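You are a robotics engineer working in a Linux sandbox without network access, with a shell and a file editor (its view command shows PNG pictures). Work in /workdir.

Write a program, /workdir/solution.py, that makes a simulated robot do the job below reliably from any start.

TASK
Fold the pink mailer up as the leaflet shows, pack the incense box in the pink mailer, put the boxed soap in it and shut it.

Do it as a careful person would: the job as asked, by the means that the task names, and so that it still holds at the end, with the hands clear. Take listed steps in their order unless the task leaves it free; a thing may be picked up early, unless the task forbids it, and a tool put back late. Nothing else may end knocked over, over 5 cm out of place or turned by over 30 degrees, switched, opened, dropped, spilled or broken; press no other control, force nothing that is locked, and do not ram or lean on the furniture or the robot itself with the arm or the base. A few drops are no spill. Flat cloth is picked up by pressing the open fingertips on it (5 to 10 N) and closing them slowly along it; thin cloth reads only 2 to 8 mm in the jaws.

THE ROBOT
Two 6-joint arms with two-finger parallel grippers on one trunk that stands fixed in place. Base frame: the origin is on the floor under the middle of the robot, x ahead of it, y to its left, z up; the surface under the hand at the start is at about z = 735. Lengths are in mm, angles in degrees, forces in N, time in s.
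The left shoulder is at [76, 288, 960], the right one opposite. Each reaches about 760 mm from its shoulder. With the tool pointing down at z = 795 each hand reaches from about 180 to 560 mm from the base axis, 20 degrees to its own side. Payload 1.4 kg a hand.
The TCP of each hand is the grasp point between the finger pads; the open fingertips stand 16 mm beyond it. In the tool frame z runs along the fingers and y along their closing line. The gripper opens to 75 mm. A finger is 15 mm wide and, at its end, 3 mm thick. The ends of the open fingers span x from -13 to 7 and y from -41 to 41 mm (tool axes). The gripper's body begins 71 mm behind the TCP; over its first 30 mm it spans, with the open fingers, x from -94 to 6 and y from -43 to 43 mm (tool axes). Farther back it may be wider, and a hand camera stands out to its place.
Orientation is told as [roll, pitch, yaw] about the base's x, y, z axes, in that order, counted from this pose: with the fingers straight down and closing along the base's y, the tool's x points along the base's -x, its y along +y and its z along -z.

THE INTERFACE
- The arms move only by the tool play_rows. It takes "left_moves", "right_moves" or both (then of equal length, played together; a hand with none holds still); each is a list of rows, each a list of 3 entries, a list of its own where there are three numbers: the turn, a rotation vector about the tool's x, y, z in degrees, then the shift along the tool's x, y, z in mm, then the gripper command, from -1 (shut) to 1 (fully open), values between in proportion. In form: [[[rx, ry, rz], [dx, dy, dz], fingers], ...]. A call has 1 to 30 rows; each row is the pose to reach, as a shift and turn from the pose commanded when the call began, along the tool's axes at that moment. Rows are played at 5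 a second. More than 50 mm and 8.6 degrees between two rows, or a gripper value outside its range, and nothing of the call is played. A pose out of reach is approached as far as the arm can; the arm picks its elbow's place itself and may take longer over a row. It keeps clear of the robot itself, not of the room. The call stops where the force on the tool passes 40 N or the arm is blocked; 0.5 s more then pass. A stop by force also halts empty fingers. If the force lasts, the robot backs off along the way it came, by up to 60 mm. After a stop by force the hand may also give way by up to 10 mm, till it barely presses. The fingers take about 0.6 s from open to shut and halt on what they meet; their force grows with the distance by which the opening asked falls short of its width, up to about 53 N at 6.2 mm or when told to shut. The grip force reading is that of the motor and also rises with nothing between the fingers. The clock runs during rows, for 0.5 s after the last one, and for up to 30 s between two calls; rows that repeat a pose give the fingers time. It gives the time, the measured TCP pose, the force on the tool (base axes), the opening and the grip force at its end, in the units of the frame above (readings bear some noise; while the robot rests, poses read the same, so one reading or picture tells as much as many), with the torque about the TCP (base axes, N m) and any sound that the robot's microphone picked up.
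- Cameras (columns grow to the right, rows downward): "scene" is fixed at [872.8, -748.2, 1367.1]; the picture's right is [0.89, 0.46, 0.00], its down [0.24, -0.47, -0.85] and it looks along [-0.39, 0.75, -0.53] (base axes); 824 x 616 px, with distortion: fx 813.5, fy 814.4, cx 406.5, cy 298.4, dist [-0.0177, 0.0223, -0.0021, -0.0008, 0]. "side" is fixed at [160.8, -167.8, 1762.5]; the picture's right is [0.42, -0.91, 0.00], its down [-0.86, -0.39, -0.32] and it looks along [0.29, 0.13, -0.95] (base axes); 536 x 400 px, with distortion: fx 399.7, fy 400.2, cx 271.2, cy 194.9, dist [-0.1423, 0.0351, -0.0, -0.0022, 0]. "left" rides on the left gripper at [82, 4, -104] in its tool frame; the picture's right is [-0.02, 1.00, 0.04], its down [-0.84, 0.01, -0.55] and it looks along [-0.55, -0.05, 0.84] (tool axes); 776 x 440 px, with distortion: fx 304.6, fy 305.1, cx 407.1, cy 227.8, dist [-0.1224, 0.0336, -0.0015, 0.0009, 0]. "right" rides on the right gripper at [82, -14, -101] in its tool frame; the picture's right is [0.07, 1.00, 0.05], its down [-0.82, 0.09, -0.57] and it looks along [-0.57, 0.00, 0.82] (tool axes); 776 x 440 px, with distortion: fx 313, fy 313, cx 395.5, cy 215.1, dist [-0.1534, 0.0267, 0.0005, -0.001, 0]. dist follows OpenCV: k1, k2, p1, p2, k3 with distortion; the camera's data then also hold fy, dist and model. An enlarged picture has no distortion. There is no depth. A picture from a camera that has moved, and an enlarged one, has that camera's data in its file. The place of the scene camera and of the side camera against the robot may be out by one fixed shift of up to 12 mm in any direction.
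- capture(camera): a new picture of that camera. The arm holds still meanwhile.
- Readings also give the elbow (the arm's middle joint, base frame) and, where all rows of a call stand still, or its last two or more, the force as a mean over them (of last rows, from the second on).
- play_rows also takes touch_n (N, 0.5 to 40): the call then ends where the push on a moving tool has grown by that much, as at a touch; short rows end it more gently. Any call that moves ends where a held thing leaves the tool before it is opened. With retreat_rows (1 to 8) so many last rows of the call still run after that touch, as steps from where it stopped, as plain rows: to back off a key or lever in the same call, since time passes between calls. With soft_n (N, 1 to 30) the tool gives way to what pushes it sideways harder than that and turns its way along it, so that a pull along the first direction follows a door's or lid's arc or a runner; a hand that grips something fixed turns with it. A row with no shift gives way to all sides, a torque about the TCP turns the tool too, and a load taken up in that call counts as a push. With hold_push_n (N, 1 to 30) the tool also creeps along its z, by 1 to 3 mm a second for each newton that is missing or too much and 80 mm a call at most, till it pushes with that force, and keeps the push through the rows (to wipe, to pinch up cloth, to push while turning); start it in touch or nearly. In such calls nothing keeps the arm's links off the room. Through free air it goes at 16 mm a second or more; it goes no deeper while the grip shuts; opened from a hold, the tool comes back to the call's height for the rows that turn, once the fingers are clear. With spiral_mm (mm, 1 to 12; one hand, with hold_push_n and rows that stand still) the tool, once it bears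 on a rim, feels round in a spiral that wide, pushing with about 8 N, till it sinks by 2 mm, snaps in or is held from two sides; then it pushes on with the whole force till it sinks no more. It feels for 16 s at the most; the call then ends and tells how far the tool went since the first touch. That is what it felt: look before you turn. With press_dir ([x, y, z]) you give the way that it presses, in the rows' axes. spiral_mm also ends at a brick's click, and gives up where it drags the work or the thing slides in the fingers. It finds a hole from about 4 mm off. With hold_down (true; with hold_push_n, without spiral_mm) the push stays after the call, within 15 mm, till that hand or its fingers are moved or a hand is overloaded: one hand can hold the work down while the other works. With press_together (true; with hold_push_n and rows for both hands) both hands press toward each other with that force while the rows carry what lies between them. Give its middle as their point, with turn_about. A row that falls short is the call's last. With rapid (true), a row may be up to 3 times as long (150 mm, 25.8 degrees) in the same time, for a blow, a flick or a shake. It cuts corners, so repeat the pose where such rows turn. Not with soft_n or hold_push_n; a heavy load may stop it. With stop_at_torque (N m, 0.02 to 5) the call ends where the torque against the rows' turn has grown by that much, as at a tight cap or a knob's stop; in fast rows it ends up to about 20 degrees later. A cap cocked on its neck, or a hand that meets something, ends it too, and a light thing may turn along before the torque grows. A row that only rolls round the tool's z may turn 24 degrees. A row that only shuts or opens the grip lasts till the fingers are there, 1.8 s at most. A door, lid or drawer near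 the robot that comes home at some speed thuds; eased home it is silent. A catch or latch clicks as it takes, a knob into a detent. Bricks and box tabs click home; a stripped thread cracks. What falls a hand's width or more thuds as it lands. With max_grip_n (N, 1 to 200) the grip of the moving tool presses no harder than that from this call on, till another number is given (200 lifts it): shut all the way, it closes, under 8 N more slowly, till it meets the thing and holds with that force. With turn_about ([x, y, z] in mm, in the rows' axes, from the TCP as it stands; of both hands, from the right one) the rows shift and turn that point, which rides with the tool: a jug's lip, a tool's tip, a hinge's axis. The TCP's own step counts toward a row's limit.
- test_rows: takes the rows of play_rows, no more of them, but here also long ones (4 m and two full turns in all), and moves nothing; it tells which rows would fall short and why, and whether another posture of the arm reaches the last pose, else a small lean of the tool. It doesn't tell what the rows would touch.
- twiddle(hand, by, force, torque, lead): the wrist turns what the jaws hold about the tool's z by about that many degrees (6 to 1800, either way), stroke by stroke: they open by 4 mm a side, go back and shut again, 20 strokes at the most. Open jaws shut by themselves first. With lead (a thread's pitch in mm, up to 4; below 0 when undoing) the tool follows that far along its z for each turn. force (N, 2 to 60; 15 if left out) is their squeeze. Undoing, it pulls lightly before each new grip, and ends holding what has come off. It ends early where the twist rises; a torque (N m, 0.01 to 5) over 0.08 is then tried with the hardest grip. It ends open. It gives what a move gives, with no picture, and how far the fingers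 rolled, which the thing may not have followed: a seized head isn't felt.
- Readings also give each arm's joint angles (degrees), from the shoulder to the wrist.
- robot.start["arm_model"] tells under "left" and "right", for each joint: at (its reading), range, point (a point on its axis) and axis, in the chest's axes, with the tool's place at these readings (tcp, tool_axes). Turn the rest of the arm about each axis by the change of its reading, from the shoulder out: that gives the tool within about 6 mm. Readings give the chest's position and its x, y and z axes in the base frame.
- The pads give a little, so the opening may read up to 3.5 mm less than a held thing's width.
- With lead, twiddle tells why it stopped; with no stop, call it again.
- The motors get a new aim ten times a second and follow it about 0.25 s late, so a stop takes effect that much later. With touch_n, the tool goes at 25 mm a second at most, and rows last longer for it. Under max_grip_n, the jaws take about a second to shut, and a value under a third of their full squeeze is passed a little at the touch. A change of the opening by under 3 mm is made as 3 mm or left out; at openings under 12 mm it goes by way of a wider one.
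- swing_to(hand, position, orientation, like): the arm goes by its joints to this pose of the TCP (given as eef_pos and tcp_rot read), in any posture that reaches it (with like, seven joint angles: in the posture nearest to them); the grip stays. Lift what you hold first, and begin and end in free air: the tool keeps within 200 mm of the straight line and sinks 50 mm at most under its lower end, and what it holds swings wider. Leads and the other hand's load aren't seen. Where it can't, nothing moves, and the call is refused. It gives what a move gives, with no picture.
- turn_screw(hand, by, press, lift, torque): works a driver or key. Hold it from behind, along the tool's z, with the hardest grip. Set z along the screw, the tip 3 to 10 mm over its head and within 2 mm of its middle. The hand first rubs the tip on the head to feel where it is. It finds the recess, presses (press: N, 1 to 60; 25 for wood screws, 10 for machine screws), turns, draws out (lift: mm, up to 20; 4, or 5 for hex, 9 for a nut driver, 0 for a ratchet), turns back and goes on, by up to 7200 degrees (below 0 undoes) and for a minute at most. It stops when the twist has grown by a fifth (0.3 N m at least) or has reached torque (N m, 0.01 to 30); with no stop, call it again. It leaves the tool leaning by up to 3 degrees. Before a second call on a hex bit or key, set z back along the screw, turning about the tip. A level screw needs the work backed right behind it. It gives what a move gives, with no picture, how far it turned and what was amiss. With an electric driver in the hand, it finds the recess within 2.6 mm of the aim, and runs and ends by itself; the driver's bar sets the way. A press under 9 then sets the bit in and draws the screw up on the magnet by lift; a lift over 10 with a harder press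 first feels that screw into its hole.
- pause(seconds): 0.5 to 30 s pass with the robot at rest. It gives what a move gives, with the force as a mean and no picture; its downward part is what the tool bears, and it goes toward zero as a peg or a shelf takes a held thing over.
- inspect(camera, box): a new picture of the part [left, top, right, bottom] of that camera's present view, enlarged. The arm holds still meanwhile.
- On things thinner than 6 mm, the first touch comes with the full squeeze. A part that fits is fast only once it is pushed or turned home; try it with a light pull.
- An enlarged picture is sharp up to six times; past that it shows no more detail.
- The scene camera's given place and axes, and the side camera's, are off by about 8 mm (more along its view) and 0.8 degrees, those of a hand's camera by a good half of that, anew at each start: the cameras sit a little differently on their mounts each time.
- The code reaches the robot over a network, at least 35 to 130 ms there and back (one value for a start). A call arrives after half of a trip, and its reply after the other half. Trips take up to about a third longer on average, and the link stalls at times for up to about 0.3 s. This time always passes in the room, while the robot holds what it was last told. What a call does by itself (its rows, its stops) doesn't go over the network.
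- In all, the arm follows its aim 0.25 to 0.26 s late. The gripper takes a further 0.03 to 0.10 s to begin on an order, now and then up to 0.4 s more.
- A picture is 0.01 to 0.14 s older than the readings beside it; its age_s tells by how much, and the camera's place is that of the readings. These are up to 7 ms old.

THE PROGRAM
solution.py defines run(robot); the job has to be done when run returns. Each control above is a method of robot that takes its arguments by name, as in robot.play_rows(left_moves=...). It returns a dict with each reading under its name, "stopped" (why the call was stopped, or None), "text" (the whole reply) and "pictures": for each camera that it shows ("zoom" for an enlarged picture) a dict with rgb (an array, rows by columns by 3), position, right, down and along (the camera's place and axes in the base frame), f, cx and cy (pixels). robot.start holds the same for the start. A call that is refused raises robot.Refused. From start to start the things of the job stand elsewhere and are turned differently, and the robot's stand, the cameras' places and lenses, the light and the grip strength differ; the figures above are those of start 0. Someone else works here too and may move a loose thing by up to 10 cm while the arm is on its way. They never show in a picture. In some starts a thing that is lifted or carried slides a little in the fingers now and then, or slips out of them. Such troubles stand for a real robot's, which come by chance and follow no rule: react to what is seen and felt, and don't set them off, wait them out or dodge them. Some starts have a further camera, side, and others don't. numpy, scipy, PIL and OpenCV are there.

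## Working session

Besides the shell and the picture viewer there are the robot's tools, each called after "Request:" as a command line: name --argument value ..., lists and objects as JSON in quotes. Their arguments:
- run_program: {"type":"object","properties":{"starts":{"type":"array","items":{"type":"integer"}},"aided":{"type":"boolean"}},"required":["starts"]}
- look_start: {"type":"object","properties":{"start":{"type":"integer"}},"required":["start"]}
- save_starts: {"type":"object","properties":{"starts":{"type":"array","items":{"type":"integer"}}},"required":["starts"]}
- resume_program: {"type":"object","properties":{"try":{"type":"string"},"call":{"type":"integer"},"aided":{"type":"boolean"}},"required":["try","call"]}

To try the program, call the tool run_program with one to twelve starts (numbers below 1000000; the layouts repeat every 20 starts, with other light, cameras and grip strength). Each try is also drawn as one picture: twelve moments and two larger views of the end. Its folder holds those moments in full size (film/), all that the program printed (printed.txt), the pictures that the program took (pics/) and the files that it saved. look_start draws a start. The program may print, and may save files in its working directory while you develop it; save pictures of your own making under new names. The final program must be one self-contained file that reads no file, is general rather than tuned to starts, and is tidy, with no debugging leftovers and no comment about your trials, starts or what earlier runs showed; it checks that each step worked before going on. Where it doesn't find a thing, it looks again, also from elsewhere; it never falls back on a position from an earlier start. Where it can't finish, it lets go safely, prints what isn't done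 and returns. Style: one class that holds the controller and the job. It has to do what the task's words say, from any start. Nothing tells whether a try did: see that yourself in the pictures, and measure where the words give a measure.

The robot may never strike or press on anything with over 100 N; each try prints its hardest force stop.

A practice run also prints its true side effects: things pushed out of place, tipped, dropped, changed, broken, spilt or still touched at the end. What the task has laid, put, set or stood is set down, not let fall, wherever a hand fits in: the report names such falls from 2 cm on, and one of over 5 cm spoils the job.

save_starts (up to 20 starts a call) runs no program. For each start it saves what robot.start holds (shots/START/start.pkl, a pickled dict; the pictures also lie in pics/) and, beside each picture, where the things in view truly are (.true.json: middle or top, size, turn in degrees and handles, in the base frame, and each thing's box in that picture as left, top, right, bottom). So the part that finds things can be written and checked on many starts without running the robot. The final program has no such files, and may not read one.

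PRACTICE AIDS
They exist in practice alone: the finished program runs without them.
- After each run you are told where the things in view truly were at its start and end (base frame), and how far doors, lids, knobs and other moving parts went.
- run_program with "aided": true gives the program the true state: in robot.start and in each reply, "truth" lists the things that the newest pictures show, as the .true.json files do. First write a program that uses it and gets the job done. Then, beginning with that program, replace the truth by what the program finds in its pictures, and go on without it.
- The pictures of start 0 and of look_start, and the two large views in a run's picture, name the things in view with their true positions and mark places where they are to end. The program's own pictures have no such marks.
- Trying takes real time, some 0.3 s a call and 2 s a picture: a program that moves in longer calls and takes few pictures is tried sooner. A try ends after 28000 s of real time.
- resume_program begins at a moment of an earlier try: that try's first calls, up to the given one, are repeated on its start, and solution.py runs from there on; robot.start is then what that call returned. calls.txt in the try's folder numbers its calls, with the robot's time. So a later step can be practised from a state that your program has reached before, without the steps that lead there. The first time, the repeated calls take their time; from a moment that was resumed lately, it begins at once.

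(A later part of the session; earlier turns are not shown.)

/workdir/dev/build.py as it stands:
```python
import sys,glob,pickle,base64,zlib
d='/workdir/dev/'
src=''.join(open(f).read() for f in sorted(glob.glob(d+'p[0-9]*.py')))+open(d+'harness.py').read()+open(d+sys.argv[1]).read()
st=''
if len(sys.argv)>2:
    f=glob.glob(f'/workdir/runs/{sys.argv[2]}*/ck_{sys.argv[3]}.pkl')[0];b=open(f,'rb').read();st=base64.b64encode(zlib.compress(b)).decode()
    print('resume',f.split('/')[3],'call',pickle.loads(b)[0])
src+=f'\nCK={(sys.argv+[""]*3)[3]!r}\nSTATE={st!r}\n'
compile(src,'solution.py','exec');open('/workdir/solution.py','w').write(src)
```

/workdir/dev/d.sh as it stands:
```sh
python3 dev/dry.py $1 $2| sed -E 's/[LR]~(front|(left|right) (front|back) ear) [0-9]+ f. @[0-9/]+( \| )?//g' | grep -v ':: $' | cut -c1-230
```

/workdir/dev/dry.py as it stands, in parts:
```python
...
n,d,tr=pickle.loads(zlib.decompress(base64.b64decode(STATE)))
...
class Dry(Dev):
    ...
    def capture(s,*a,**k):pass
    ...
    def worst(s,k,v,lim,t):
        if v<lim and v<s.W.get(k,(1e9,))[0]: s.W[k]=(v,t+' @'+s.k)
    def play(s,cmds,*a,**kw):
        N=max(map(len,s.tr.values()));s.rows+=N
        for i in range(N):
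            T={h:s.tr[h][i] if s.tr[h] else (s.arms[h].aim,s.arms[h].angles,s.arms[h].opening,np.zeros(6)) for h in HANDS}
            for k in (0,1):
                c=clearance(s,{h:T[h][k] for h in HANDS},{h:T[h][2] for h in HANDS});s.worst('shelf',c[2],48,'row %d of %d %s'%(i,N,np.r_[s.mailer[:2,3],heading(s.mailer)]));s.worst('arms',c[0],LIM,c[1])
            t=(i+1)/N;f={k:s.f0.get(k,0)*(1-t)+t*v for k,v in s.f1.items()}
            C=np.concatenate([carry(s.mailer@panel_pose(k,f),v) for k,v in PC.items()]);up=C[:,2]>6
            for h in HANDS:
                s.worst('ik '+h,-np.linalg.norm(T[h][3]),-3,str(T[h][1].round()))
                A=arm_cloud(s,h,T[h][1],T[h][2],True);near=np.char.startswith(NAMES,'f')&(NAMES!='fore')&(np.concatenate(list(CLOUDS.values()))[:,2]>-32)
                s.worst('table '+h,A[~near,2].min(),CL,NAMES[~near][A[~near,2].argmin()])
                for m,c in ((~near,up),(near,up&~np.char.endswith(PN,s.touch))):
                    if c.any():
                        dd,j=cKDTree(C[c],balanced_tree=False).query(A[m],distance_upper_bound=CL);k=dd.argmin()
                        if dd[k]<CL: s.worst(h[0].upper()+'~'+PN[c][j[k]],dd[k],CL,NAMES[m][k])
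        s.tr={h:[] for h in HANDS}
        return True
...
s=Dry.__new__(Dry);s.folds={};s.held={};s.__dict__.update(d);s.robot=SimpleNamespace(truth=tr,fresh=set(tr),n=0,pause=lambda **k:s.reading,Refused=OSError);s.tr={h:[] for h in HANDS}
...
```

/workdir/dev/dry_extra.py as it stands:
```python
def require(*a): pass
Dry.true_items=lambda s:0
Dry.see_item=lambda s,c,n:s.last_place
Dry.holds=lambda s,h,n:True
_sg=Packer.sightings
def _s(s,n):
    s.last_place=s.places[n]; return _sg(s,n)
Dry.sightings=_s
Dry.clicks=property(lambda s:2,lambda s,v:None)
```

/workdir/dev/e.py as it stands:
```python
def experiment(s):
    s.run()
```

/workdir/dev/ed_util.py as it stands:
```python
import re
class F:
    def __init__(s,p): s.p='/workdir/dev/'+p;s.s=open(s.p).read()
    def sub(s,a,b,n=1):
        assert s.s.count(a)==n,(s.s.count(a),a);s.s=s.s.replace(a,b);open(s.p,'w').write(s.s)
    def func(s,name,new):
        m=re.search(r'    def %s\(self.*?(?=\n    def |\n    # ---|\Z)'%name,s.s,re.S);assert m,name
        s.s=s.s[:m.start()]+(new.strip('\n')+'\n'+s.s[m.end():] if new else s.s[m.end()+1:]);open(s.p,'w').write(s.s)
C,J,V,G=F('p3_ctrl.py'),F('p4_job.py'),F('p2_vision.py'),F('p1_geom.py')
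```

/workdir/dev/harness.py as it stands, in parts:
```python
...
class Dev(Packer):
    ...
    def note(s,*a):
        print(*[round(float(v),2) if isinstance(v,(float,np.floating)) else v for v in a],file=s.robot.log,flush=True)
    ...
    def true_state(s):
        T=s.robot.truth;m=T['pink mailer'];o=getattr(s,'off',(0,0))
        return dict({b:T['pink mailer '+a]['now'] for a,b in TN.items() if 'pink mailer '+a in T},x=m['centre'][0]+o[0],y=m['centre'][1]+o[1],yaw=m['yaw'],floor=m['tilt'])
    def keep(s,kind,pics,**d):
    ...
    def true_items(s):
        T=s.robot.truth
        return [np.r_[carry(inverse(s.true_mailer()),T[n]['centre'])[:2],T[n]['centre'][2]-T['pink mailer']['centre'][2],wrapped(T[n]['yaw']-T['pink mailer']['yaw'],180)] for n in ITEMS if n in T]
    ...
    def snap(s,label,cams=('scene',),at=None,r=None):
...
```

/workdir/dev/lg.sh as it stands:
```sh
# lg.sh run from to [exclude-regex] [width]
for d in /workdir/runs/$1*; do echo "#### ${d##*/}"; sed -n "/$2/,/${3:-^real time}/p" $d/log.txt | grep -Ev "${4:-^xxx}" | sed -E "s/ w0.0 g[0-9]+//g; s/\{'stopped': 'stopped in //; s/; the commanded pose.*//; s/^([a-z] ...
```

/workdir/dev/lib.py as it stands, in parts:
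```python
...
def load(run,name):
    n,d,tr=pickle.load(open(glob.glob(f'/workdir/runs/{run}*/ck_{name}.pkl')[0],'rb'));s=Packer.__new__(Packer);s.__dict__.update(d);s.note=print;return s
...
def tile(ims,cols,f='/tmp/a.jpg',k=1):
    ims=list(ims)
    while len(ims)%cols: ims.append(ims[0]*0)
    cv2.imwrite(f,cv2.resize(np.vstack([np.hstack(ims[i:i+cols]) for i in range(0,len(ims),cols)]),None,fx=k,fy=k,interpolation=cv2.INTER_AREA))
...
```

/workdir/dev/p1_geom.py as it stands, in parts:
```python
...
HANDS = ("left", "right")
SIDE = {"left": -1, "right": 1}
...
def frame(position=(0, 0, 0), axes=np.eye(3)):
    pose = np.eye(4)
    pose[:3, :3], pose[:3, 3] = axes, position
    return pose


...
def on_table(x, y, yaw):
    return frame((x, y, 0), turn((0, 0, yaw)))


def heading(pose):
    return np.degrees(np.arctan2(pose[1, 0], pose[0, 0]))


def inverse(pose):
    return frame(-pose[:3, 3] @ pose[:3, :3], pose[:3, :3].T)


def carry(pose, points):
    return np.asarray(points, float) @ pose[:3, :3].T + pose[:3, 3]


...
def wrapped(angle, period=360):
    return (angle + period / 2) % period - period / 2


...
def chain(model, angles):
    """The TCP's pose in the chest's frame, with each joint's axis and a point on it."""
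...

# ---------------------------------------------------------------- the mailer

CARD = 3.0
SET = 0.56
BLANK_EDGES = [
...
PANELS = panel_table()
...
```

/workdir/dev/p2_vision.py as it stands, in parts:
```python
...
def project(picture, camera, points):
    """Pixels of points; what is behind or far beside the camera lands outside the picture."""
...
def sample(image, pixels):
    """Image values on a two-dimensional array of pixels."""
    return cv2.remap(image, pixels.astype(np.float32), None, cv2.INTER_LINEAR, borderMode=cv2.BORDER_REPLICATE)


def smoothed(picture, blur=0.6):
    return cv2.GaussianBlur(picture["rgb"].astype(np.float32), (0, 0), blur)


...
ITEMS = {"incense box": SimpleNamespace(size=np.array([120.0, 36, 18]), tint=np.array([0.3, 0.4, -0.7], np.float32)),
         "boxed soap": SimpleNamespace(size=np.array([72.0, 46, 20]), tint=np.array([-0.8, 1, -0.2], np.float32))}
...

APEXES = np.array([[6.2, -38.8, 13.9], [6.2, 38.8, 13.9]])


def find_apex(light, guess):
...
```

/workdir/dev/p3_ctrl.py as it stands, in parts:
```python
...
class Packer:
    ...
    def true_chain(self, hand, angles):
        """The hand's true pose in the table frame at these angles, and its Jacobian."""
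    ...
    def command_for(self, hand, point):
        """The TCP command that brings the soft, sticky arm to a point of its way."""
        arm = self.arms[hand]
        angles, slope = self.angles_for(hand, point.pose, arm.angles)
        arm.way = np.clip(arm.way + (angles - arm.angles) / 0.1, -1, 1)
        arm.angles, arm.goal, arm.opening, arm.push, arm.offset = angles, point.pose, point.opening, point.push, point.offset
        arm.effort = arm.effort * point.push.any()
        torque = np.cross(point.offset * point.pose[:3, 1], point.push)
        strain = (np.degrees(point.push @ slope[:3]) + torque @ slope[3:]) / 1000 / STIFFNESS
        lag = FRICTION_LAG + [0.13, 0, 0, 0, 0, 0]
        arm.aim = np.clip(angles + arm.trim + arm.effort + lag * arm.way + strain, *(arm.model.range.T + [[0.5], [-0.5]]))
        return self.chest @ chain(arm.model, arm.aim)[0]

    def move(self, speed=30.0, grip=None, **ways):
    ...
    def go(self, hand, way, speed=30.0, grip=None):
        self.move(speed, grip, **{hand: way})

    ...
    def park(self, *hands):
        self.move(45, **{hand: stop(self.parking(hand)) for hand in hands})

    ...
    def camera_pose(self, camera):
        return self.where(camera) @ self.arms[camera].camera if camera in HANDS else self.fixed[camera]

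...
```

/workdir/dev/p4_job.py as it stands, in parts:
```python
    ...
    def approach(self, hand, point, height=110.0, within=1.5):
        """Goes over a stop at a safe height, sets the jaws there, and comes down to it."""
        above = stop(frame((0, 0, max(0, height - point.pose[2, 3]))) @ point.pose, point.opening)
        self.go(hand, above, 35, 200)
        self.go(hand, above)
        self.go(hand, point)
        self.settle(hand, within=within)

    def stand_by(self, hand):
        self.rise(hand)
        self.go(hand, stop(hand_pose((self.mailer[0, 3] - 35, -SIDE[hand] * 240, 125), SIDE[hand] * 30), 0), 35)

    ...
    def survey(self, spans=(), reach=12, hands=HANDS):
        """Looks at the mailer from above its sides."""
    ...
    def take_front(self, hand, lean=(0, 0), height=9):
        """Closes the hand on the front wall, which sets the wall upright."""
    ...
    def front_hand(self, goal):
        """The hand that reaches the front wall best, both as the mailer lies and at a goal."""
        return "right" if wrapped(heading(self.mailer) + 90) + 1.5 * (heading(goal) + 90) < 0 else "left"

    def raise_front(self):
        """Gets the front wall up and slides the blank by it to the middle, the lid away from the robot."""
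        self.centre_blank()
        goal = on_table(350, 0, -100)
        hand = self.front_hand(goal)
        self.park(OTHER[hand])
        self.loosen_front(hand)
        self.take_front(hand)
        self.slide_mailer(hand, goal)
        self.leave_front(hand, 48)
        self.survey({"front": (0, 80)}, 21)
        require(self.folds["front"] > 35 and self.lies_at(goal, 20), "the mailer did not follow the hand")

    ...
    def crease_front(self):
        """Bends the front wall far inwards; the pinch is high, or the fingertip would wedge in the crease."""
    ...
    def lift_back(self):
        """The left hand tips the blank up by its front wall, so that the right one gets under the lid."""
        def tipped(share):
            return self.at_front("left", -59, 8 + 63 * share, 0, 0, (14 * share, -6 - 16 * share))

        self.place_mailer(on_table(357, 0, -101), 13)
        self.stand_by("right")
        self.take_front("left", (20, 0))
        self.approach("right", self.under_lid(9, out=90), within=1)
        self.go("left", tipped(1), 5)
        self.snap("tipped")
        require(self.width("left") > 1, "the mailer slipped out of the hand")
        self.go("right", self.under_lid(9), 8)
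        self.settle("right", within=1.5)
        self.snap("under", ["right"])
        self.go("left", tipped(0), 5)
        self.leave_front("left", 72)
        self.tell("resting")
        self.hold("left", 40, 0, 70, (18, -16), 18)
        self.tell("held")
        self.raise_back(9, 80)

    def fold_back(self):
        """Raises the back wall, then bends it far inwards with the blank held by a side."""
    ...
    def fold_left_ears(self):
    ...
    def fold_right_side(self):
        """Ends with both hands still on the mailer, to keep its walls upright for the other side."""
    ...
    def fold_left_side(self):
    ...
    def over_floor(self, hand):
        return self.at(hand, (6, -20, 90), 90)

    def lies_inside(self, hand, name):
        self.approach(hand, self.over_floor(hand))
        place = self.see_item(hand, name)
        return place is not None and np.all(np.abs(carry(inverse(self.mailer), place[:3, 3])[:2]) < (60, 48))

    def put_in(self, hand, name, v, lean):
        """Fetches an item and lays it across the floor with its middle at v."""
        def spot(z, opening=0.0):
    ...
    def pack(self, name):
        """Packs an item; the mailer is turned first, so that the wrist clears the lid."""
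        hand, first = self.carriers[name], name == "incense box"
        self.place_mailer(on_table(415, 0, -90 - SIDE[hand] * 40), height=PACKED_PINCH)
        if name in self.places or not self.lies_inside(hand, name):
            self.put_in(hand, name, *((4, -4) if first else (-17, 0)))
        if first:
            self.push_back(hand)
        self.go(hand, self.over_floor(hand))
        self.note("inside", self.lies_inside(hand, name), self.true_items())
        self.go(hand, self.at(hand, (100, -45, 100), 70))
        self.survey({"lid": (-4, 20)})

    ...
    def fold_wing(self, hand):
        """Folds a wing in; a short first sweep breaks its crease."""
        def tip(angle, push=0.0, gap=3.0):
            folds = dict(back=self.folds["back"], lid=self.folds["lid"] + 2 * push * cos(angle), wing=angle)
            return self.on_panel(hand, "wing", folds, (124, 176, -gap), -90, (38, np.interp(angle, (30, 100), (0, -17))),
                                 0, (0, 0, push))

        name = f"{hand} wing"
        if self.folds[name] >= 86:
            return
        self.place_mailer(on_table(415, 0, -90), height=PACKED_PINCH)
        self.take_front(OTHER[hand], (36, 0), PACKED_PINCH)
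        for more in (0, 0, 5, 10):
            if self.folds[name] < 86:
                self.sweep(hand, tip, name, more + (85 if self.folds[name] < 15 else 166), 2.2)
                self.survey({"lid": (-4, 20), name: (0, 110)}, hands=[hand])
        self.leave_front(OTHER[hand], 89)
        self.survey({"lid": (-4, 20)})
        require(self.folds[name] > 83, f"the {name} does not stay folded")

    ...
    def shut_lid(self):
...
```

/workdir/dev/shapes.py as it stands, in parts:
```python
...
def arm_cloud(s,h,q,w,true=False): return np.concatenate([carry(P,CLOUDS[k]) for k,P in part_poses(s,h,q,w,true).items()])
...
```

```bash
cd /workdir; cat dev/shapes.py | head -60; cat > dev/ed.py <<'E'
def experiment(s):
    for x in (350,360,370):
      for yaw in (-90,-100,-107):
        s.folds.update(front=80,back=76);s.mailer=on_table(x,-5,yaw);s.survey();s.fold_left_ears();s.folds.update({k:0 for k in s.folds if 'ear' in k})
E
python3 dev/build.py ed.py 065_start22 front; sh dev/d.sh 22 4
```

```text
from scipy.spatial import ConvexHull,cKDTree
def _box(x,y,z): return np.array([[a,b,c] for a in x for b in y for c in z],float)
def _cyl(a,b,r):
    a=np.array(a,float);b=np.array(b,float);d=(b-a)/np.linalg.norm(b-a);u=np.cross(d,[.3,.5,.81]);u/=np.linalg.norm(u);v=np.cross(d,u)
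    return np.array([e+r*(u*np.cos(t)+v*np.sin(t)) for e in(a,b) for t in np.arange(10)*np.pi/5])
SECT=[(0,-6.5,2.3),(-29,-32,7),(-54,-55,18),(-69,-94,24),(-84,-94,24)]
def finger_hulls(s): return [np.r_[_box((a[1],6.3),(0,s*a[2]),(a[0],)),_box((b[1],6.3),(0,s*b[2]),(b[0],))] for a,b in zip(SECT,SECT[1:])]
BODY=[_box((-94,6),(-43,43),(-85,-104)),_cyl((-44,0,-104),(-44,0,-205),30),_box((-95,-73),(-15,15),(-104,-125))]
def cloud(hulls,gap=6):
    P=[]
    for h in hulls:
        for tri in h[ConvexHull(h).simplices]:
            n=int(max(np.linalg.norm(tri-np.roll(tri,1,0),axis=1))/gap)+1
            P+=[(i*tri[0]+j*tri[1]+(n-i-j)*tri[2])/n for i in range(n+1) for j in range(n+1-i)]
    P=np.array(P);_,k=np.unique(np.round(P/gap*1.3),axis=0,return_index=True);return P[k]
CAM=[_box((-15,80),(-4,4),(-130,-140)),_box((74,102),(-14,14),(-120,-150))]
WRIST=[_cyl((36,0,0),(97,0,0),30),_box((-30,90),(-20,20),(25,48)),_cyl((0,-36,74),(0,36,74),33)]
FORE=[_box((20,225),(-20,20),(0,50))]
PARTS={'f+':finger_hulls(1),'f-':finger_hulls(-1),'body':BODY,'cam':CAM,'wrist':WRIST,'fore':FORE}
CLOUDS={k:cloud(v,12 if k=='fore' else 7) for k,v in PARTS.items()}
def part_poses(s,h,q,w,true=False):
    T,d,p=chain(s.arms[h].model,q);tip=T@FINGER_END
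    c=p[5]+d[5]*((p[4]-p[5])@d[5]);x=(p[4]-c)/np.linalg.norm(p[4]-c);z=p[3]-c;z-=x*(z@x);z/=np.linalg.norm(z)
    f=(p[3]-p[2])/np.linalg.norm(p[3]-p[2]);y=np.cross(z,x)
    P={'f+':tip@frame((0,w/2,0)),'f-':tip@frame((0,-w/2,0)),'body':tip,'cam':tip,'wrist':frame(c,np.array([x,y,z]).T),'fore':frame(p[2],np.array([f,y,np.cross(f,y)]).T)}
    G=s.true_chain(h,q)[0]@inverse(tip) if true else frame((0,0,225))
    return {k:G@v for k,v in P.items()}
NAMES=np.concatenate([[k]*len(v) for k,v in CLOUDS.items()])
def arm_cloud(s,h,q,w,true=False): return np.concatenate([carry(P,CLOUDS[k]) for k,P in part_poses(s,h,q,w,true).items()])
def clearance(s,qs,ws):
    A,B=[arm_cloud(s,h,qs[h],ws[h]) for h in HANDS]
    d,i=cKDTree(B,balanced_tree=False).query(A,distance_upper_bound=45);k=d.argmin()
    sh=min(np.hypot(np.maximum(C[:,0]-150,0),np.maximum(abs(C[:,2]-130)-30,0)).min() for C in (A,B))
    return (d[k],NAMES[k]+'/'+NAMES[i[k]],sh) if d[k]<45 else (45,'',sh)
resume 065_start22 call 181
approach:855<take_front:1028<fold_left_ears:1204<experiment:1679 :: shelf 38 row 3 of 10 [ 350.   -5. -100.] @0/1
approach:855<take_front:1028<fold_left_ears:1204<experiment:1679 :: shelf 21 row 3 of 9 [ 350.   -5. -107.] @0/1
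approach:855<take_front:1028<fold_left_ears:1204<experiment:1679 :: shelf 41 row 2 of 10 [ 360.   -5. -100.] @0/1
approach:855<take_front:1028<fold_left_ears:1204<experiment:1679 :: shelf 25 row 3 of 9 [ 360.   -5. -107.] @0/1
approach:855<take_front:1028<fold_left_ears:1204<experiment:1679 :: shelf 43 row 2 of 10 [ 370.   -5. -100.] @0/1
approach:855<take_front:1028<fold_left_ears:1204<experiment:1679 :: shelf 29 row 2 of 9 [ 370.   -5. -107.] @0/1
dry: rows 2008 calls 297
```

```bash
cd /workdir; cat > dev/ed.py <<'E'
def experiment(s):
    s.folds.update(front=80,back=76);s.mailer=on_table(360,-5,-107);s.survey()
    old=s.play
    def play(*a,**k):
        for h in HANDS:
          for aim,ang,w,miss in s.tr[h][:6]:
            C=arm_cloud(s,h,aim,w);d=np.hypot(np.maximum(C[:,0]-150,0),np.maximum(abs(C[:,2]-130)-30,0));k_=d.argmin()
            if d[k_]<60: print(h,aim.round(),NAMES[k_],C[k_],d[k_].round(),s.true_chain(h,ang)[0][:3,3])
        return old(*a,**k)
    s.play=play
    s.stand_by('left');s.take_front('right',(36,0))
E
python3 dev/build.py ed.py 065_start22 front; sh dev/d.sh 22 4
```

```text
resume 065_start22 call 181
right [ 23. -12. 139.  26.  70.   7.] cam [ 165.1 -227.5  202.1] 45.0 [ 278.7 -134.   160.2]
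right [ 27.  -9. 139.  22.  71.   4.] cam [ 168.4 -216.2  190.7] 36.0 [ 279.1 -118.8  150.4]
right [ 31.  -7. 140.  18.  71.   1.] cam [ 165.7 -198.1  181.7] 27.0 [ 279.6 -103.6  140.7]
right [ 34.  -4. 140.  14.  72.  -3.] cam [ 174.  -194.2  167.3] 25.0 [280.  -88.5 130.9]
right [ 37.  -1. 139.  10.  72.  -7.] cam [ 182.8 -195.7  167. ] 33.0 [280.4 -73.3 121.1]
right [ 40.   2. 139.   6.  73. -12.] cam [ 190.9 -198.1  165.8] 41.0 [280.9 -58.1 111.3]
approach:855<take_front:1028<experiment:1686 :: shelf 25 row 3 of 9 [ 360.   -5. -107.] @0/1
dry: rows 39 calls 12
```

```bash
cd /workdir; cat > /tmp/p.py <<'E'
exec(open('dev/ed_util.py').read())
C.sub("        return self.chest @ chain(arm.model, arm.aim)[0]\n","        return self.chest @ off_the_trunk(chain(arm.model, arm.aim)[0])\n")
G.sub('''

# ---------------------------------------------------------------- the mailer
''','''

def off_the_trunk(tool):
    """The TCP's pose, moved ahead where the hand's camera would come too near the trunk's shelf."""
    x, _, z = carry(tool, (88, 0, -120))
    over = np.clip(abs(z + 95) - 30, 0, 68)
    return frame((max(0, 150 + np.sqrt(68 ** 2 - over ** 2) - x), 0, 0)) @ tool


# ---------------------------------------------------------------- the mailer
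''')
s=open('dev/shapes.py').read()
s=s.replace("if true else frame((0,0,225))","if true else frame((0,0,225))@off_the_trunk(T)@inverse(T)")
open('dev/shapes.py','w').write(s)
s=open('dev/dry.py').read()
s=s.replace("                s.worst('ik '+h,","                _t=chain(s.arms[h].model,T[h][0])[0];s.worst('shifted '+h,(_t-off_the_trunk(_t))[0,3],-.5,'z%d'%s.true_chain(h,T[h][1])[0][2,3])\n                s.worst('ik '+h,")
open('dev/dry.py','w').write(s)
E
python3 /tmp/p.py; cat > dev/ed.py <<'E'
def experiment(s):
    s.carriers={n:'left' if p[1,3]>0 else 'right' for n,p in s.places.items()}
    s.see_item=lambda h,n:on_table(390,-SIDE[h]*425,0)
    s.holds=lambda *a:True
    s.true_items=lambda:0
    s.mailer=on_table(345,0,-105)
    s.crease_front();s.mailer=on_table(348,-5,-107);s.fold_back();s.fold_left_ears();s.fold_right_side();s.fold_left_side()
    for n in ITEMS:s.pack(n)
    s.shut_lid();s.park(*HANDS)
    for yaw in (-179,-150,-120,-90,-76,-74,-50,-20,17):
        print('yaw',yaw)
        s.folds=dict.fromkeys(PANELS,0.);m=on_table(0,0,yaw);s.mailer=frame((290+62*m[0,0]**2,0,0)-carry(m,(0,-90,0)))@m;s.raise_front();s.park(*HANDS)
E
python3 dev/build.py ed.py 065_start22 front; sh dev/d.sh 22 4 | grep -E "shelf|shifted|arms|ik |table|dry|yaw|Error"
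```

```text
resume 065_start22 call 181
crease_front:1120<experiment:1689 :: ik left -7 [ 31.  73.  57.  85.  45. -67.] @3/4
raise_back:1137<fold_back:1173<experiment:1689 :: shelf 45 row 3 of 8 [ 348.   -5. -107.] @0/1 | shifted right -20 z123 @0/1
raise_back:1140<fold_back:1173<experiment:1689 :: shelf 45 row 1 of 6 [ 348.   -5. -107.] @0/5 | shifted right -9 z131 @0/5 | R~tuck 1 f+ @3/5
approach:862<take_front:1035<fold_left_ears:1211<experiment:1689 :: shelf 45 row 0 of 9 [ 348.   -5. -107.] @0/1 | shifted right -31 z140 @0/1
fold_tuck:1454<shut_lid:1514 :: ik right -14 [  9.  46.  39.  85.  38. -93.] @0/4
fold_tuck:1456<shut_lid:1514 :: ik right -6 [ 15.  52.  38.  85.  39. -92.] @0/6 | L~back 2 f- @0/6 | R~tuck 1 f- @5/6
yaw -179
survey:907<centre_blank:1075 :: shifted right -22 z170 @1/2
park:732<raise_front:1102 :: shifted right -22 z170 @0/1
rise:857<loosen_front:1007 :: shifted right -22 z170 @1/2
yaw -150
survey:907<centre_blank:1075 :: shifted right -10 z170 @1/2
park:732<raise_front:1102 :: shifted right -10 z170 @0/1
rise:857<loosen_front:1007 :: shifted right -10 z170 @1/2
yaw -120
survey:907<centre_blank:1075 :: shifted right -5 z170 @0/2
park:732<raise_front:1102 :: shifted right -5 z170 @0/1
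rise:857<loosen_front:1007 :: shifted right -5 z170 @0/2
yaw -90
fork_front:999<loosen_front:1013 :: ik right -9 [ 44.  74.  42.  85.  61. -52.] @0/1
fork_front:1002<loosen_front:1013 :: ik right -9 [ 45.  74.  43.  85.  61. -52.] @2/5
yaw -76
fork_front:999<loosen_front:1013 :: ik right -14 [ 48.  73.  43.  85.  67. -62.] @0/1
fork_front:1002<loosen_front:1013 :: ik right -13 [ 48.  72.  44.  85.  67. -62.] @2/5
yaw -74
yaw -50
survey:907<centre_blank:1075 :: shifted left -8 z169 @0/2
park:732<raise_front:1102 :: shifted left -8 z169 @0/1
rise:857<loosen_front:1007 :: shifted left -8 z169 @0/2
yaw -20
survey:907<centre_blank:1075 :: shifted left -17 z169 @1/2
park:732<raise_front:1102 :: shifted left -17 z169 @0/1
rise:857<loosen_front:1007 :: shifted left -17 z169 @1/2
yaw 17
survey:907<centre_blank:1075 :: shifted left -23 z169 @1/2
park:732<raise_front:1102 :: shifted left -23 z169 @0/1
rise:857<loosen_front:1007 :: shifted left -23 z169 @1/2
dry: rows 4325 calls 801
```

```bash
cd /workdir; cat > /tmp/p.py <<'E'
exec(open('dev/ed_util.py').read())
J.sub("goal = on_table(350, 0, -100)\n        hand = self.front_hand(goal)","goal, hand = on_table(350, 0, -97), self.front_hand(self.mailer)")
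J.sub("on_table(357, 0, -101), 13)","on_table(359, -3, -98), 11)")
J.sub("1.5 * (heading(goal) + 90)","1.5 * wrapped(heading(goal) + 90)")
J.sub("< 15 else 166)","< 15 else 162)")
E
python3 /tmp/p.py; cat > dev/ed.py <<'E'
def experiment(s):
  for x,yaw in ((350,-97),(360,-97),(350,-103)):
    s.folds['back']=0;s.mailer=on_table(x,-5,yaw);s.fold_back()
E
python3 dev/build.py ed.py 066_start32 crease; sh dev/d.sh 22 4 | grep -E "shelf|shifted|arms|ik |table|dry|yaw|Error"; cat dev/lib.py; ls runs/066_start20 | tr '\n' ' '
```

```text
resume 066_start32 call 238
raise_back:1136<fold_back:1172<experiment:1684 :: shelf 44 row 6 of 8 [ 350.   -5. -103.] @0/1 | shifted right -11 z123 @0/1
raise_back:1139<fold_back:1172<experiment:1684 :: shelf 45 row 0 of 6 [ 350.   -5. -103.] @0/5 | R~tuck 1 f+ @3/5
dry: rows 840 calls 120
import glob,pickle
exec(''.join(open(f).read() for f in sorted(glob.glob('/workdir/dev/p[0-9]*.py'))));exec(open('/workdir/dev/shapes.py').read())
np.set_printoptions(precision=1,suppress=True,linewidth=200)
def load(run,name):
    n,d,tr=pickle.load(open(glob.glob(f'/workdir/runs/{run}*/ck_{name}.pkl')[0],'rb'));s=Packer.__new__(Packer);s.__dict__.update(d);s.note=print;return s
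def _pc(p):
    g=np.stack(np.meshgrid(np.arange(-228,228,4.),np.arange(-122,294,4.)),-1).reshape(-1,2);o=p.outline[:,:2].astype(np.float32)
    g=g[np.all((g>=o.min(0))&(g<=o.max(0)),1)];g=[q for q in g if cv2.pointPolygonTest(o,tuple(q),False)>=0]
    for a,b in zip(o,np.roll(o,1,0)): g+=list(np.linspace(a,b,int(np.linalg.norm(a-b)/3)+2))
    return np.c_[np.array(g),np.full(len(g),1.5)]
PC={k:_pc(p) for k,p in PANELS.items()}
def check(s,folds,lim=25,**pts):
    qs={h:s.arms[h].angles for h in HANDS};ws={h:s.arms[h].opening for h in HANDS};o=[]
    for h,p in pts.items():
        qs[h]=s.angles_for(h,p.pose,qs[h])[0];ws[h]=p.opening;m=np.linalg.norm(difference(p.pose,s.true_chain(h,qs[h])[0]))
        o.append('%s q%s%s'%(h[0].upper(),qs[h].round().astype(int),' MISS %.0f'%m if m>1 else ''))
        A=arm_cloud(s,h,qs[h],ws[h],True);T=cKDTree(A)
        if A[:,2].min()<lim:o.append('table %.0f %s'%(A[:,2].min(),NAMES[A[:,2].argmin()]))
        for k,v in PC.items():
            d,j=T.query(carry(s.mailer@panel_pose(k,folds),v),distance_upper_bound=lim);i=d.argmin()
            if d[i]<lim:o.append('%s %.0f %s'%(k,d[i],NAMES[j[i]]))
    c=clearance(s,qs,ws)
    if len(pts)>1 and c[0]<45:o.append('ARMS %.0f %s'%c[:2])
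    if c[2]<55:o.append('SHELF %.0f'%c[2])
    return ' | '.join(o)
TN={'front wall':'front','back wall':'back','lid':'lid','tuck flap':'tuck'}
for _s in HANDS:
    for _a,_b in (('front ear','front ear'),('back ear','back ear'),('outer wall','outer'),('wall top','top'),('inner wall','inner'),('lid wing','wing')): TN[_s+' '+_a]=_s+' '+_b
def snapload(f):
    d=pickle.load(open(f,'rb'));d['pic']['rgb']=cv2.imread(f[:-3]+'png')[:,:,::-1];return d
def true_state(T,off=(0,0,0)):
    m=T['pink mailer'];return dict({b:T['pink mailer '+a]['now'] for a,b in TN.items() if 'pink mailer '+a in T},x=m['centre'][0]+off[0],y=m['centre'][1]+off[1],yaw=m['yaw']+off[2])
def overlay(v,st):
    im=v.picture['rgb'][:,:,::-1].copy();P,T=visible_edges(v,panel_poses(st));sc=edge_evidence(v,P,T)[0]
    for p,c in zip(project(v.picture,v.camera,P),sc):
        if abs(p).max()<3000: cv2.circle(im,tuple(int(round(x)) for x in p),1,(0,255,0) if c>.3 else (255,0,0),-1)
    return im
def tile(ims,cols,f='/tmp/a.jpg',k=1):
    ims=list(ims)
    while len(ims)%cols: ims.append(ims[0]*0)
    cv2.imwrite(f,cv2.resize(np.vstack([np.hstack(ims[i:i+cols]) for i in range(0,len(ims),cols)]),None,fx=k,fy=k,interpolation=cv2.INTER_AREA))
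def lookload(f):
    d=pickle.load(open(f,'rb'));d['views']=[new_view(dict(p,rgb=cv2.imdecode(p['rgb'],1)),c) for p,c in d['pics']];return d
def quality(v,st,names=None):
    P,T,N=visible_edges(v,panel_poses(st));k=in_view(v.picture,project(v.picture,v.camera,P))
    if names: k&=np.isin(N,names)
    return edge_scores(v,v.sharp,P,T)[k].sum()/max(1,k.sum())
calls.txt ck_aside1.pkl ck_aside2.pkl ck_back.pkl ck_cal.pkl ck_crease.pkl ck_ears.pkl ck_front.pkl ck_incense.pkl ck_left.pkl ck_lwing.pkl ck_right.pkl ck_rwing.pkl ck_shut.pkl ck_soap.pkl film film.png item002.pkl item003.pkl item005.pkl item006.pkl item007.pkl item044.pkl item047.pkl item051.pkl item054.pkl log.txt look009.pkl look010.pkl look011.pkl look012.pkl look013.pkl look014.pkl look015.pkl look017.pkl look021.pkl look023.pkl look025.pkl look027.pkl look029.pkl look030.pkl look033.pkl look035.pkl look037.pkl look038.pkl look040.pkl look041.pkl look043.pkl look045.pkl look048.pkl look050.pkl look052.pkl look055.pkl look057.pkl look059.pkl look061.pkl look063.pkl look064.pkl look067.pkl look069.pkl look071.pkl look073.pkl look074.pkl look076.pkl look077.pkl look078.pkl look082.pkl pics printed.txt s001_cal!_scene.pkl s001_cal!_scene.png s004_aside1!_scene.pkl s004_aside1!_scene.png s008_aside2!_scene.pkl s008_aside2!_scene.png s016_front!_scene.pkl s016_front!_scene.png s018_crease!_scene.pkl s018_crease!_scene.png s019_tipped_scene.pkl s019_tipped_scene.png s020_under_right.pkl s020_under_right.png s022_back!_scene.pkl s022_back!_scene.png s024_over_scene.pkl s024_over_scene.png s026_over_scene.pkl s026_over_scene.png s028_over_scene.pkl s028_over_scene.png s031_ears!_scene.pkl s031_ears!_scene.png s032_clamped_scene.pkl s032_clamped_scene.png s034_over_scene.pkl s034_over_scene.png s036_over_scene.pkl s036_over_scene.png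 s039_right!_scene.pkl s039_right!_scene.png s042_left!_scene.pkl s042_left!_scene.png s046_down_scene.pkl s046_down_scene.png s049_incense!_scene.pkl s049_incense!_scene.png s053_down_scene.pkl s053_down_scene.png s056_soap!_scene.pkl s056_soap!_scene.png s058_over_scene.pkl s058_over_scene.png s060_over_scene.pkl s060_over_scene.png s062_over_scene.pkl s062_over_scene.png s065_lwing!_scene.pkl s065_lwing!_scene.png s066_over_scene.pkl s066_over_scene.png s068_over_scene.pkl s068_over_scene.png s070_over_scene.pkl s070_over_scene.png s072_over_scene.pkl s072_over_scene.png s075_rwing!_scene.pkl s075_rwing!_scene.png s079_l53_right.pkl s079_l53_right.png s080_l60_right.pkl s080_l60_right.png s081_l67_right.pkl s081_l67_right.png s083_shut!_scene.pkl s083_shut!_scene.png solution.py 
```

```bash
cd /workdir; cat > /tmp/v.py <<'E'
exec(open('dev/lib.py').read())
ims=[]
for f in ['066_start20/item047','066_start20/item054','066_start23/item060','066_start35/item057']:
    d=pickle.load(open('runs/'+f+'.pkl','rb'));p,c=d['pics'][0];ims.append(cv2.imdecode(p['rgb'],1)[:,:,::-1])
tile(ims,2,k=.8)
E
python3 /tmp/v.py
```

```text
(no output)
```

View /tmp/a.jpg

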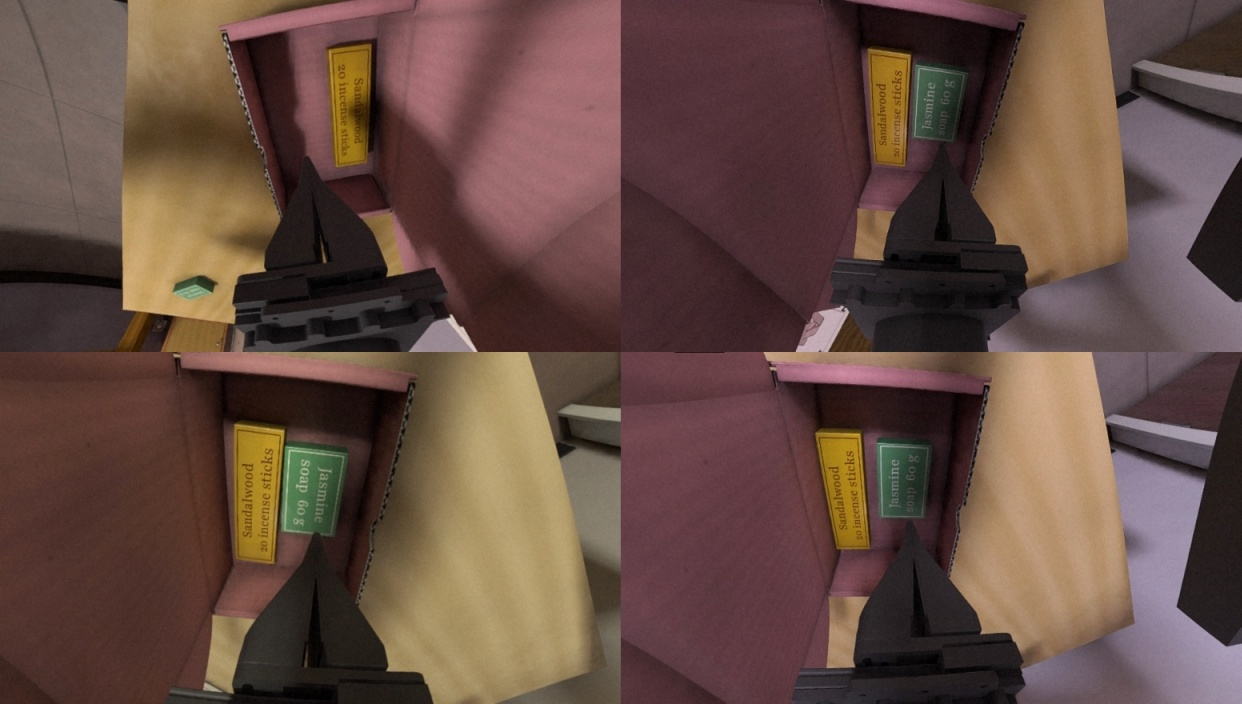

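```bash
cd /workdir; cat > /tmp/v.py <<'E'
exec(open('dev/lib.py').read())
for f in ['20/item047','20/item054','23/item053','23/item060','24/item045','24/item052','35/item050','35/item057']:
    d=pickle.load(open('runs/066_start'+f+'.pkl','rb'));p,c=d['pics'][0];p=dict(p,rgb=cv2.imdecode(p['rgb'],1))
    s=load('066_start'+f[:2],'incense' if d['name'][0]=='i' else 'soap')
    g=np.stack(np.meshgrid(np.arange(-78,79,2.),np.arange(-50,51,2.),[20.]),-1)[:,:,0]
    col=sample(smoothed(p),project(p,c,carry(s.mailer,g)))
    for n,it in ITEMS.items():
        t=np.log(col+10)@it.tint;t0=np.percentile(t,30)
        print(f,d['name'][:3],n[:3],round(float(t0),2),[round(float((t>t0+k).sum()*4/it.size[0]/it.size[1]),2) for k in (.2,.3,.4,.5,.6,.7)])
E
python3 /tmp/v.py
```

```text
20/item047 inc inc 0.1 [1.14, 1.11, 1.07, 1.03, 0.96, 0.86]
20/item047 inc box -0.35 [1.36, 1.14, 0.33, 0.0, 0.0, 0.0]
20/item054 box inc 0.05 [1.11, 1.07, 1.0, 0.91, 0.8, 0.69]
20/item054 box box -0.31 [2.31, 1.19, 0.87, 0.45, 0.04, 0.0]
23/item053 inc inc 0.18 [1.12, 1.05, 0.92, 0.68, 0.2, 0.05]
23/item053 inc box -0.39 [1.09, 0.11, 0.0, 0.0, 0.0, 0.0]
23/item060 box inc 0.16 [1.16, 1.07, 1.01, 0.92, 0.77, 0.44]
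23/item060 box box -0.26 [2.46, 1.44, 1.02, 0.68, 0.36, 0.0]
24/item045 inc inc 0.07 [1.14, 1.12, 1.08, 1.05, 0.98, 0.87]
24/item045 inc box -0.36 [1.25, 0.81, 0.02, 0.0, 0.0, 0.0]
24/item052 box inc 0.1 [1.09, 1.03, 0.96, 0.9, 0.84, 0.75]
24/item052 box box -0.34 [2.34, 1.42, 0.87, 0.46, 0.09, 0.0]
35/item050 inc inc 0.01 [1.16, 1.13, 1.11, 1.06, 0.96, 0.77]
35/item050 inc box -0.3 [1.33, 0.97, 0.0, 0.0, 0.0, 0.0]
35/item057 box inc 0.04 [0.99, 0.93, 0.91, 0.87, 0.84, 0.76]
35/item057 box box -0.33 [2.36, 2.05, 1.23, 0.62, 0.3, 0.01]
```

```bash
cd /workdir; cat > /tmp/p.py <<'E'
exec(open('dev/ed_util.py').read())
V.sub('''

APEXES =''','''

def share_inside(picture, camera, mailer, name):
    """The share of an item's top that shows over the mailer's floor."""
    floor = np.stack(np.meshgrid(np.arange(-80, 81), np.arange(-54, 55), 20), -1)[:, :, 0]
    logs = np.log(sample(smoothed(picture), project(picture, camera, carry(mailer, floor))) + 10).reshape(-1, 3)
    tints = {key: logs @ item.tint - np.percentile(logs @ item.tint, 30) for key, item in ITEMS.items()}
    return np.sum(tints[name] >= np.maximum(0.35, np.maximum(*tints.values()))) / ITEMS[name].size[:2].prod()


APEXES =''')
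J.func('lies_inside','''    def lies_inside(self, hand, name):
        self.approach(hand, self.over_floor(hand), 90, 3)
        self.snap("inside", [hand])
        share = share_inside(self.capture(hand), self.camera_pose(hand), self.mailer, name)
        self.note("inside", share, self.true_items())
        return share > 0.55
''')
J.sub('''        self.go(hand, self.over_floor(hand))
        self.note("inside", self.lies_inside(hand, name), self.true_items())
''','''        require(self.lies_inside(hand, name), f"the {name} does not lie in the mailer")
''')
s=open('dev/harness.py').read()
s=s.replace("        T=s.robot.truth\n        return [np.r_[carry","        T=s.robot.truth\n        return T and [np.r_[carry")
open('dev/harness.py','w').write(s)
E
python3 /tmp/p.py; cat > /tmp/v.py <<'E'
exec(open('dev/lib.py').read())
for f in ['20/item047','20/item054','23/item053','23/item060','24/item045','24/item052','35/item050','35/item057']:
    d=pickle.load(open('runs/066_start'+f+'.pkl','rb'));p,c=d['pics'][0];p=dict(p,rgb=cv2.imdecode(p['rgb'],1))
    s=load('066_start'+f[:2],'incense' if d['name'][0]=='i' else 'soap')
    print(f,[round(float(share_inside(p,c,s.mailer,n)),2) for n in ITEMS])
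E
python3 /tmp/v.py; sed -n '/def over_floor/,/def put_in/p' dev/p4_job.py;  sh dev/lg.sh 066_start35 "mark left" "mark soap" "^xxx" 170
```

```text
20/item047 [1.09, 0.0]
20/item054 [1.04, 1.01]
23/item053 [1.0, 0.0]
23/item060 [1.05, 1.09]
24/item045 [1.09, 0.0]
24/item052 [1.0, 1.04]
35/item050 [1.13, 0.0]
35/item057 [1.01, 1.05]
    def over_floor(self, hand):
        return self.at(hand, (6, -20, 90), 90)

    def lies_inside(self, hand, name):
        self.approach(hand, self.over_floor(hand), 90, 3)
        self.snap("inside", [hand])
        share = share_inside(self.capture(hand), self.camera_pose(hand), self.mailer, name)
        self.note("inside", share, self.true_items())
        return share > 0.55

    def put_in(self, hand, name, v, lean):
#### 066_start35
== mark left call 494 t 737.4
pinched [428, -4, 745] y-92 t0 | L -29.9,-57.4,24.9 e 0.1,1.4,0.9 F 0,-0,-0 w2.4 g32
look43 x 416(+0) y 2(-0) yaw -50(-0) lid -1(-0)
item44 left incense box [ 1.8 -0.5 -0.3]
gripped [422, 2, 745] y-50 t0 | L -341.2,251.4,6.4 e 1.8,-0.2,-0.6 F -0,-0,-0
item45 left incense box None
item46 left incense box [-2.1  0.6  0.5]
item47 left incense box [ 2.  -0.5  0. ]
gripped | L -397.0,188.4,6.5 e 0.5,-0.8,-0.5 F 1,0,-0 w35.2 g12
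look48 x 416(-0) y 2(-0) yaw -50(+0)
down | L -6.4,4.3,11.2 e -0.4,0.3,2.2 F -1,0,1 w35.2 g12
pushed [423, 3, 745] y-50 t0 | L -5.8,11.1,11.5 e 0.2,3.1,0.5 F 3,1,0
item50 left incense box [ 9.3 -5.1  0.3]
inside True [array([-9.5, 27.6, 10. , -1. ]), array([ 307.8, -297.5,    8. ,  -70. ])]
look51 x 417(+0) y 3(-0) yaw -50(-0) lid -1(-0)
incense! F:90? B:89? Lfe:90 Lbe:90 Lo:90 Lt:84 Li:96 Rfe:90 Rbe:90? Ro:90 Rt:84 Ri:95 Rw:1 
== mark incense call 577 t 840.3
pinched [422, 2, 745] y-51 t0 | R 28.9,-60.0,24.7 e -1.1,-1.2,0.7 F -0,0,-0 w2.4 g31
look53 x 415(+0) y -3(-1) yaw -130(+0) lid 0(+1)
item54 right boxed soap [-0.1  2.  -0.3]
gripped [421, -2, 745] y-130 t0 | R 341.6,245.2,7.5 e 0.1,0.3,0.5 F 0,-0,0 w45.6 g11
look55 x 415(+0) y -3(-1) yaw -130(+0)
down | R 4.8,-17.6,12.2 e -1.2,-0.6,3.2 F 1,1,1 w45.6 g10
item57 right boxed soap [ 3.2  4.1 -0.3]
inside True [array([-9.4, 38.7, 10. ,  0. ]), array([  8.5, -13.7,  11. ,   0. ])]
look58 x 412(+0) y 0(-1) yaw -129(-0) lid 0(+1)
soap! [418, 1, 745] y-129 t0 F:90? B:90? Lfe:90 Lbe:90? Lo:90 Lt:84 Li:96 Rfe:90 Rbe:90 Ro:90 Rt:84 Ri:95 Rw:1 
== mark soap call 649 t 926.5
```

```bash
cd /workdir; python3 dev/build.py e.py
```

```text
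(no output)
```

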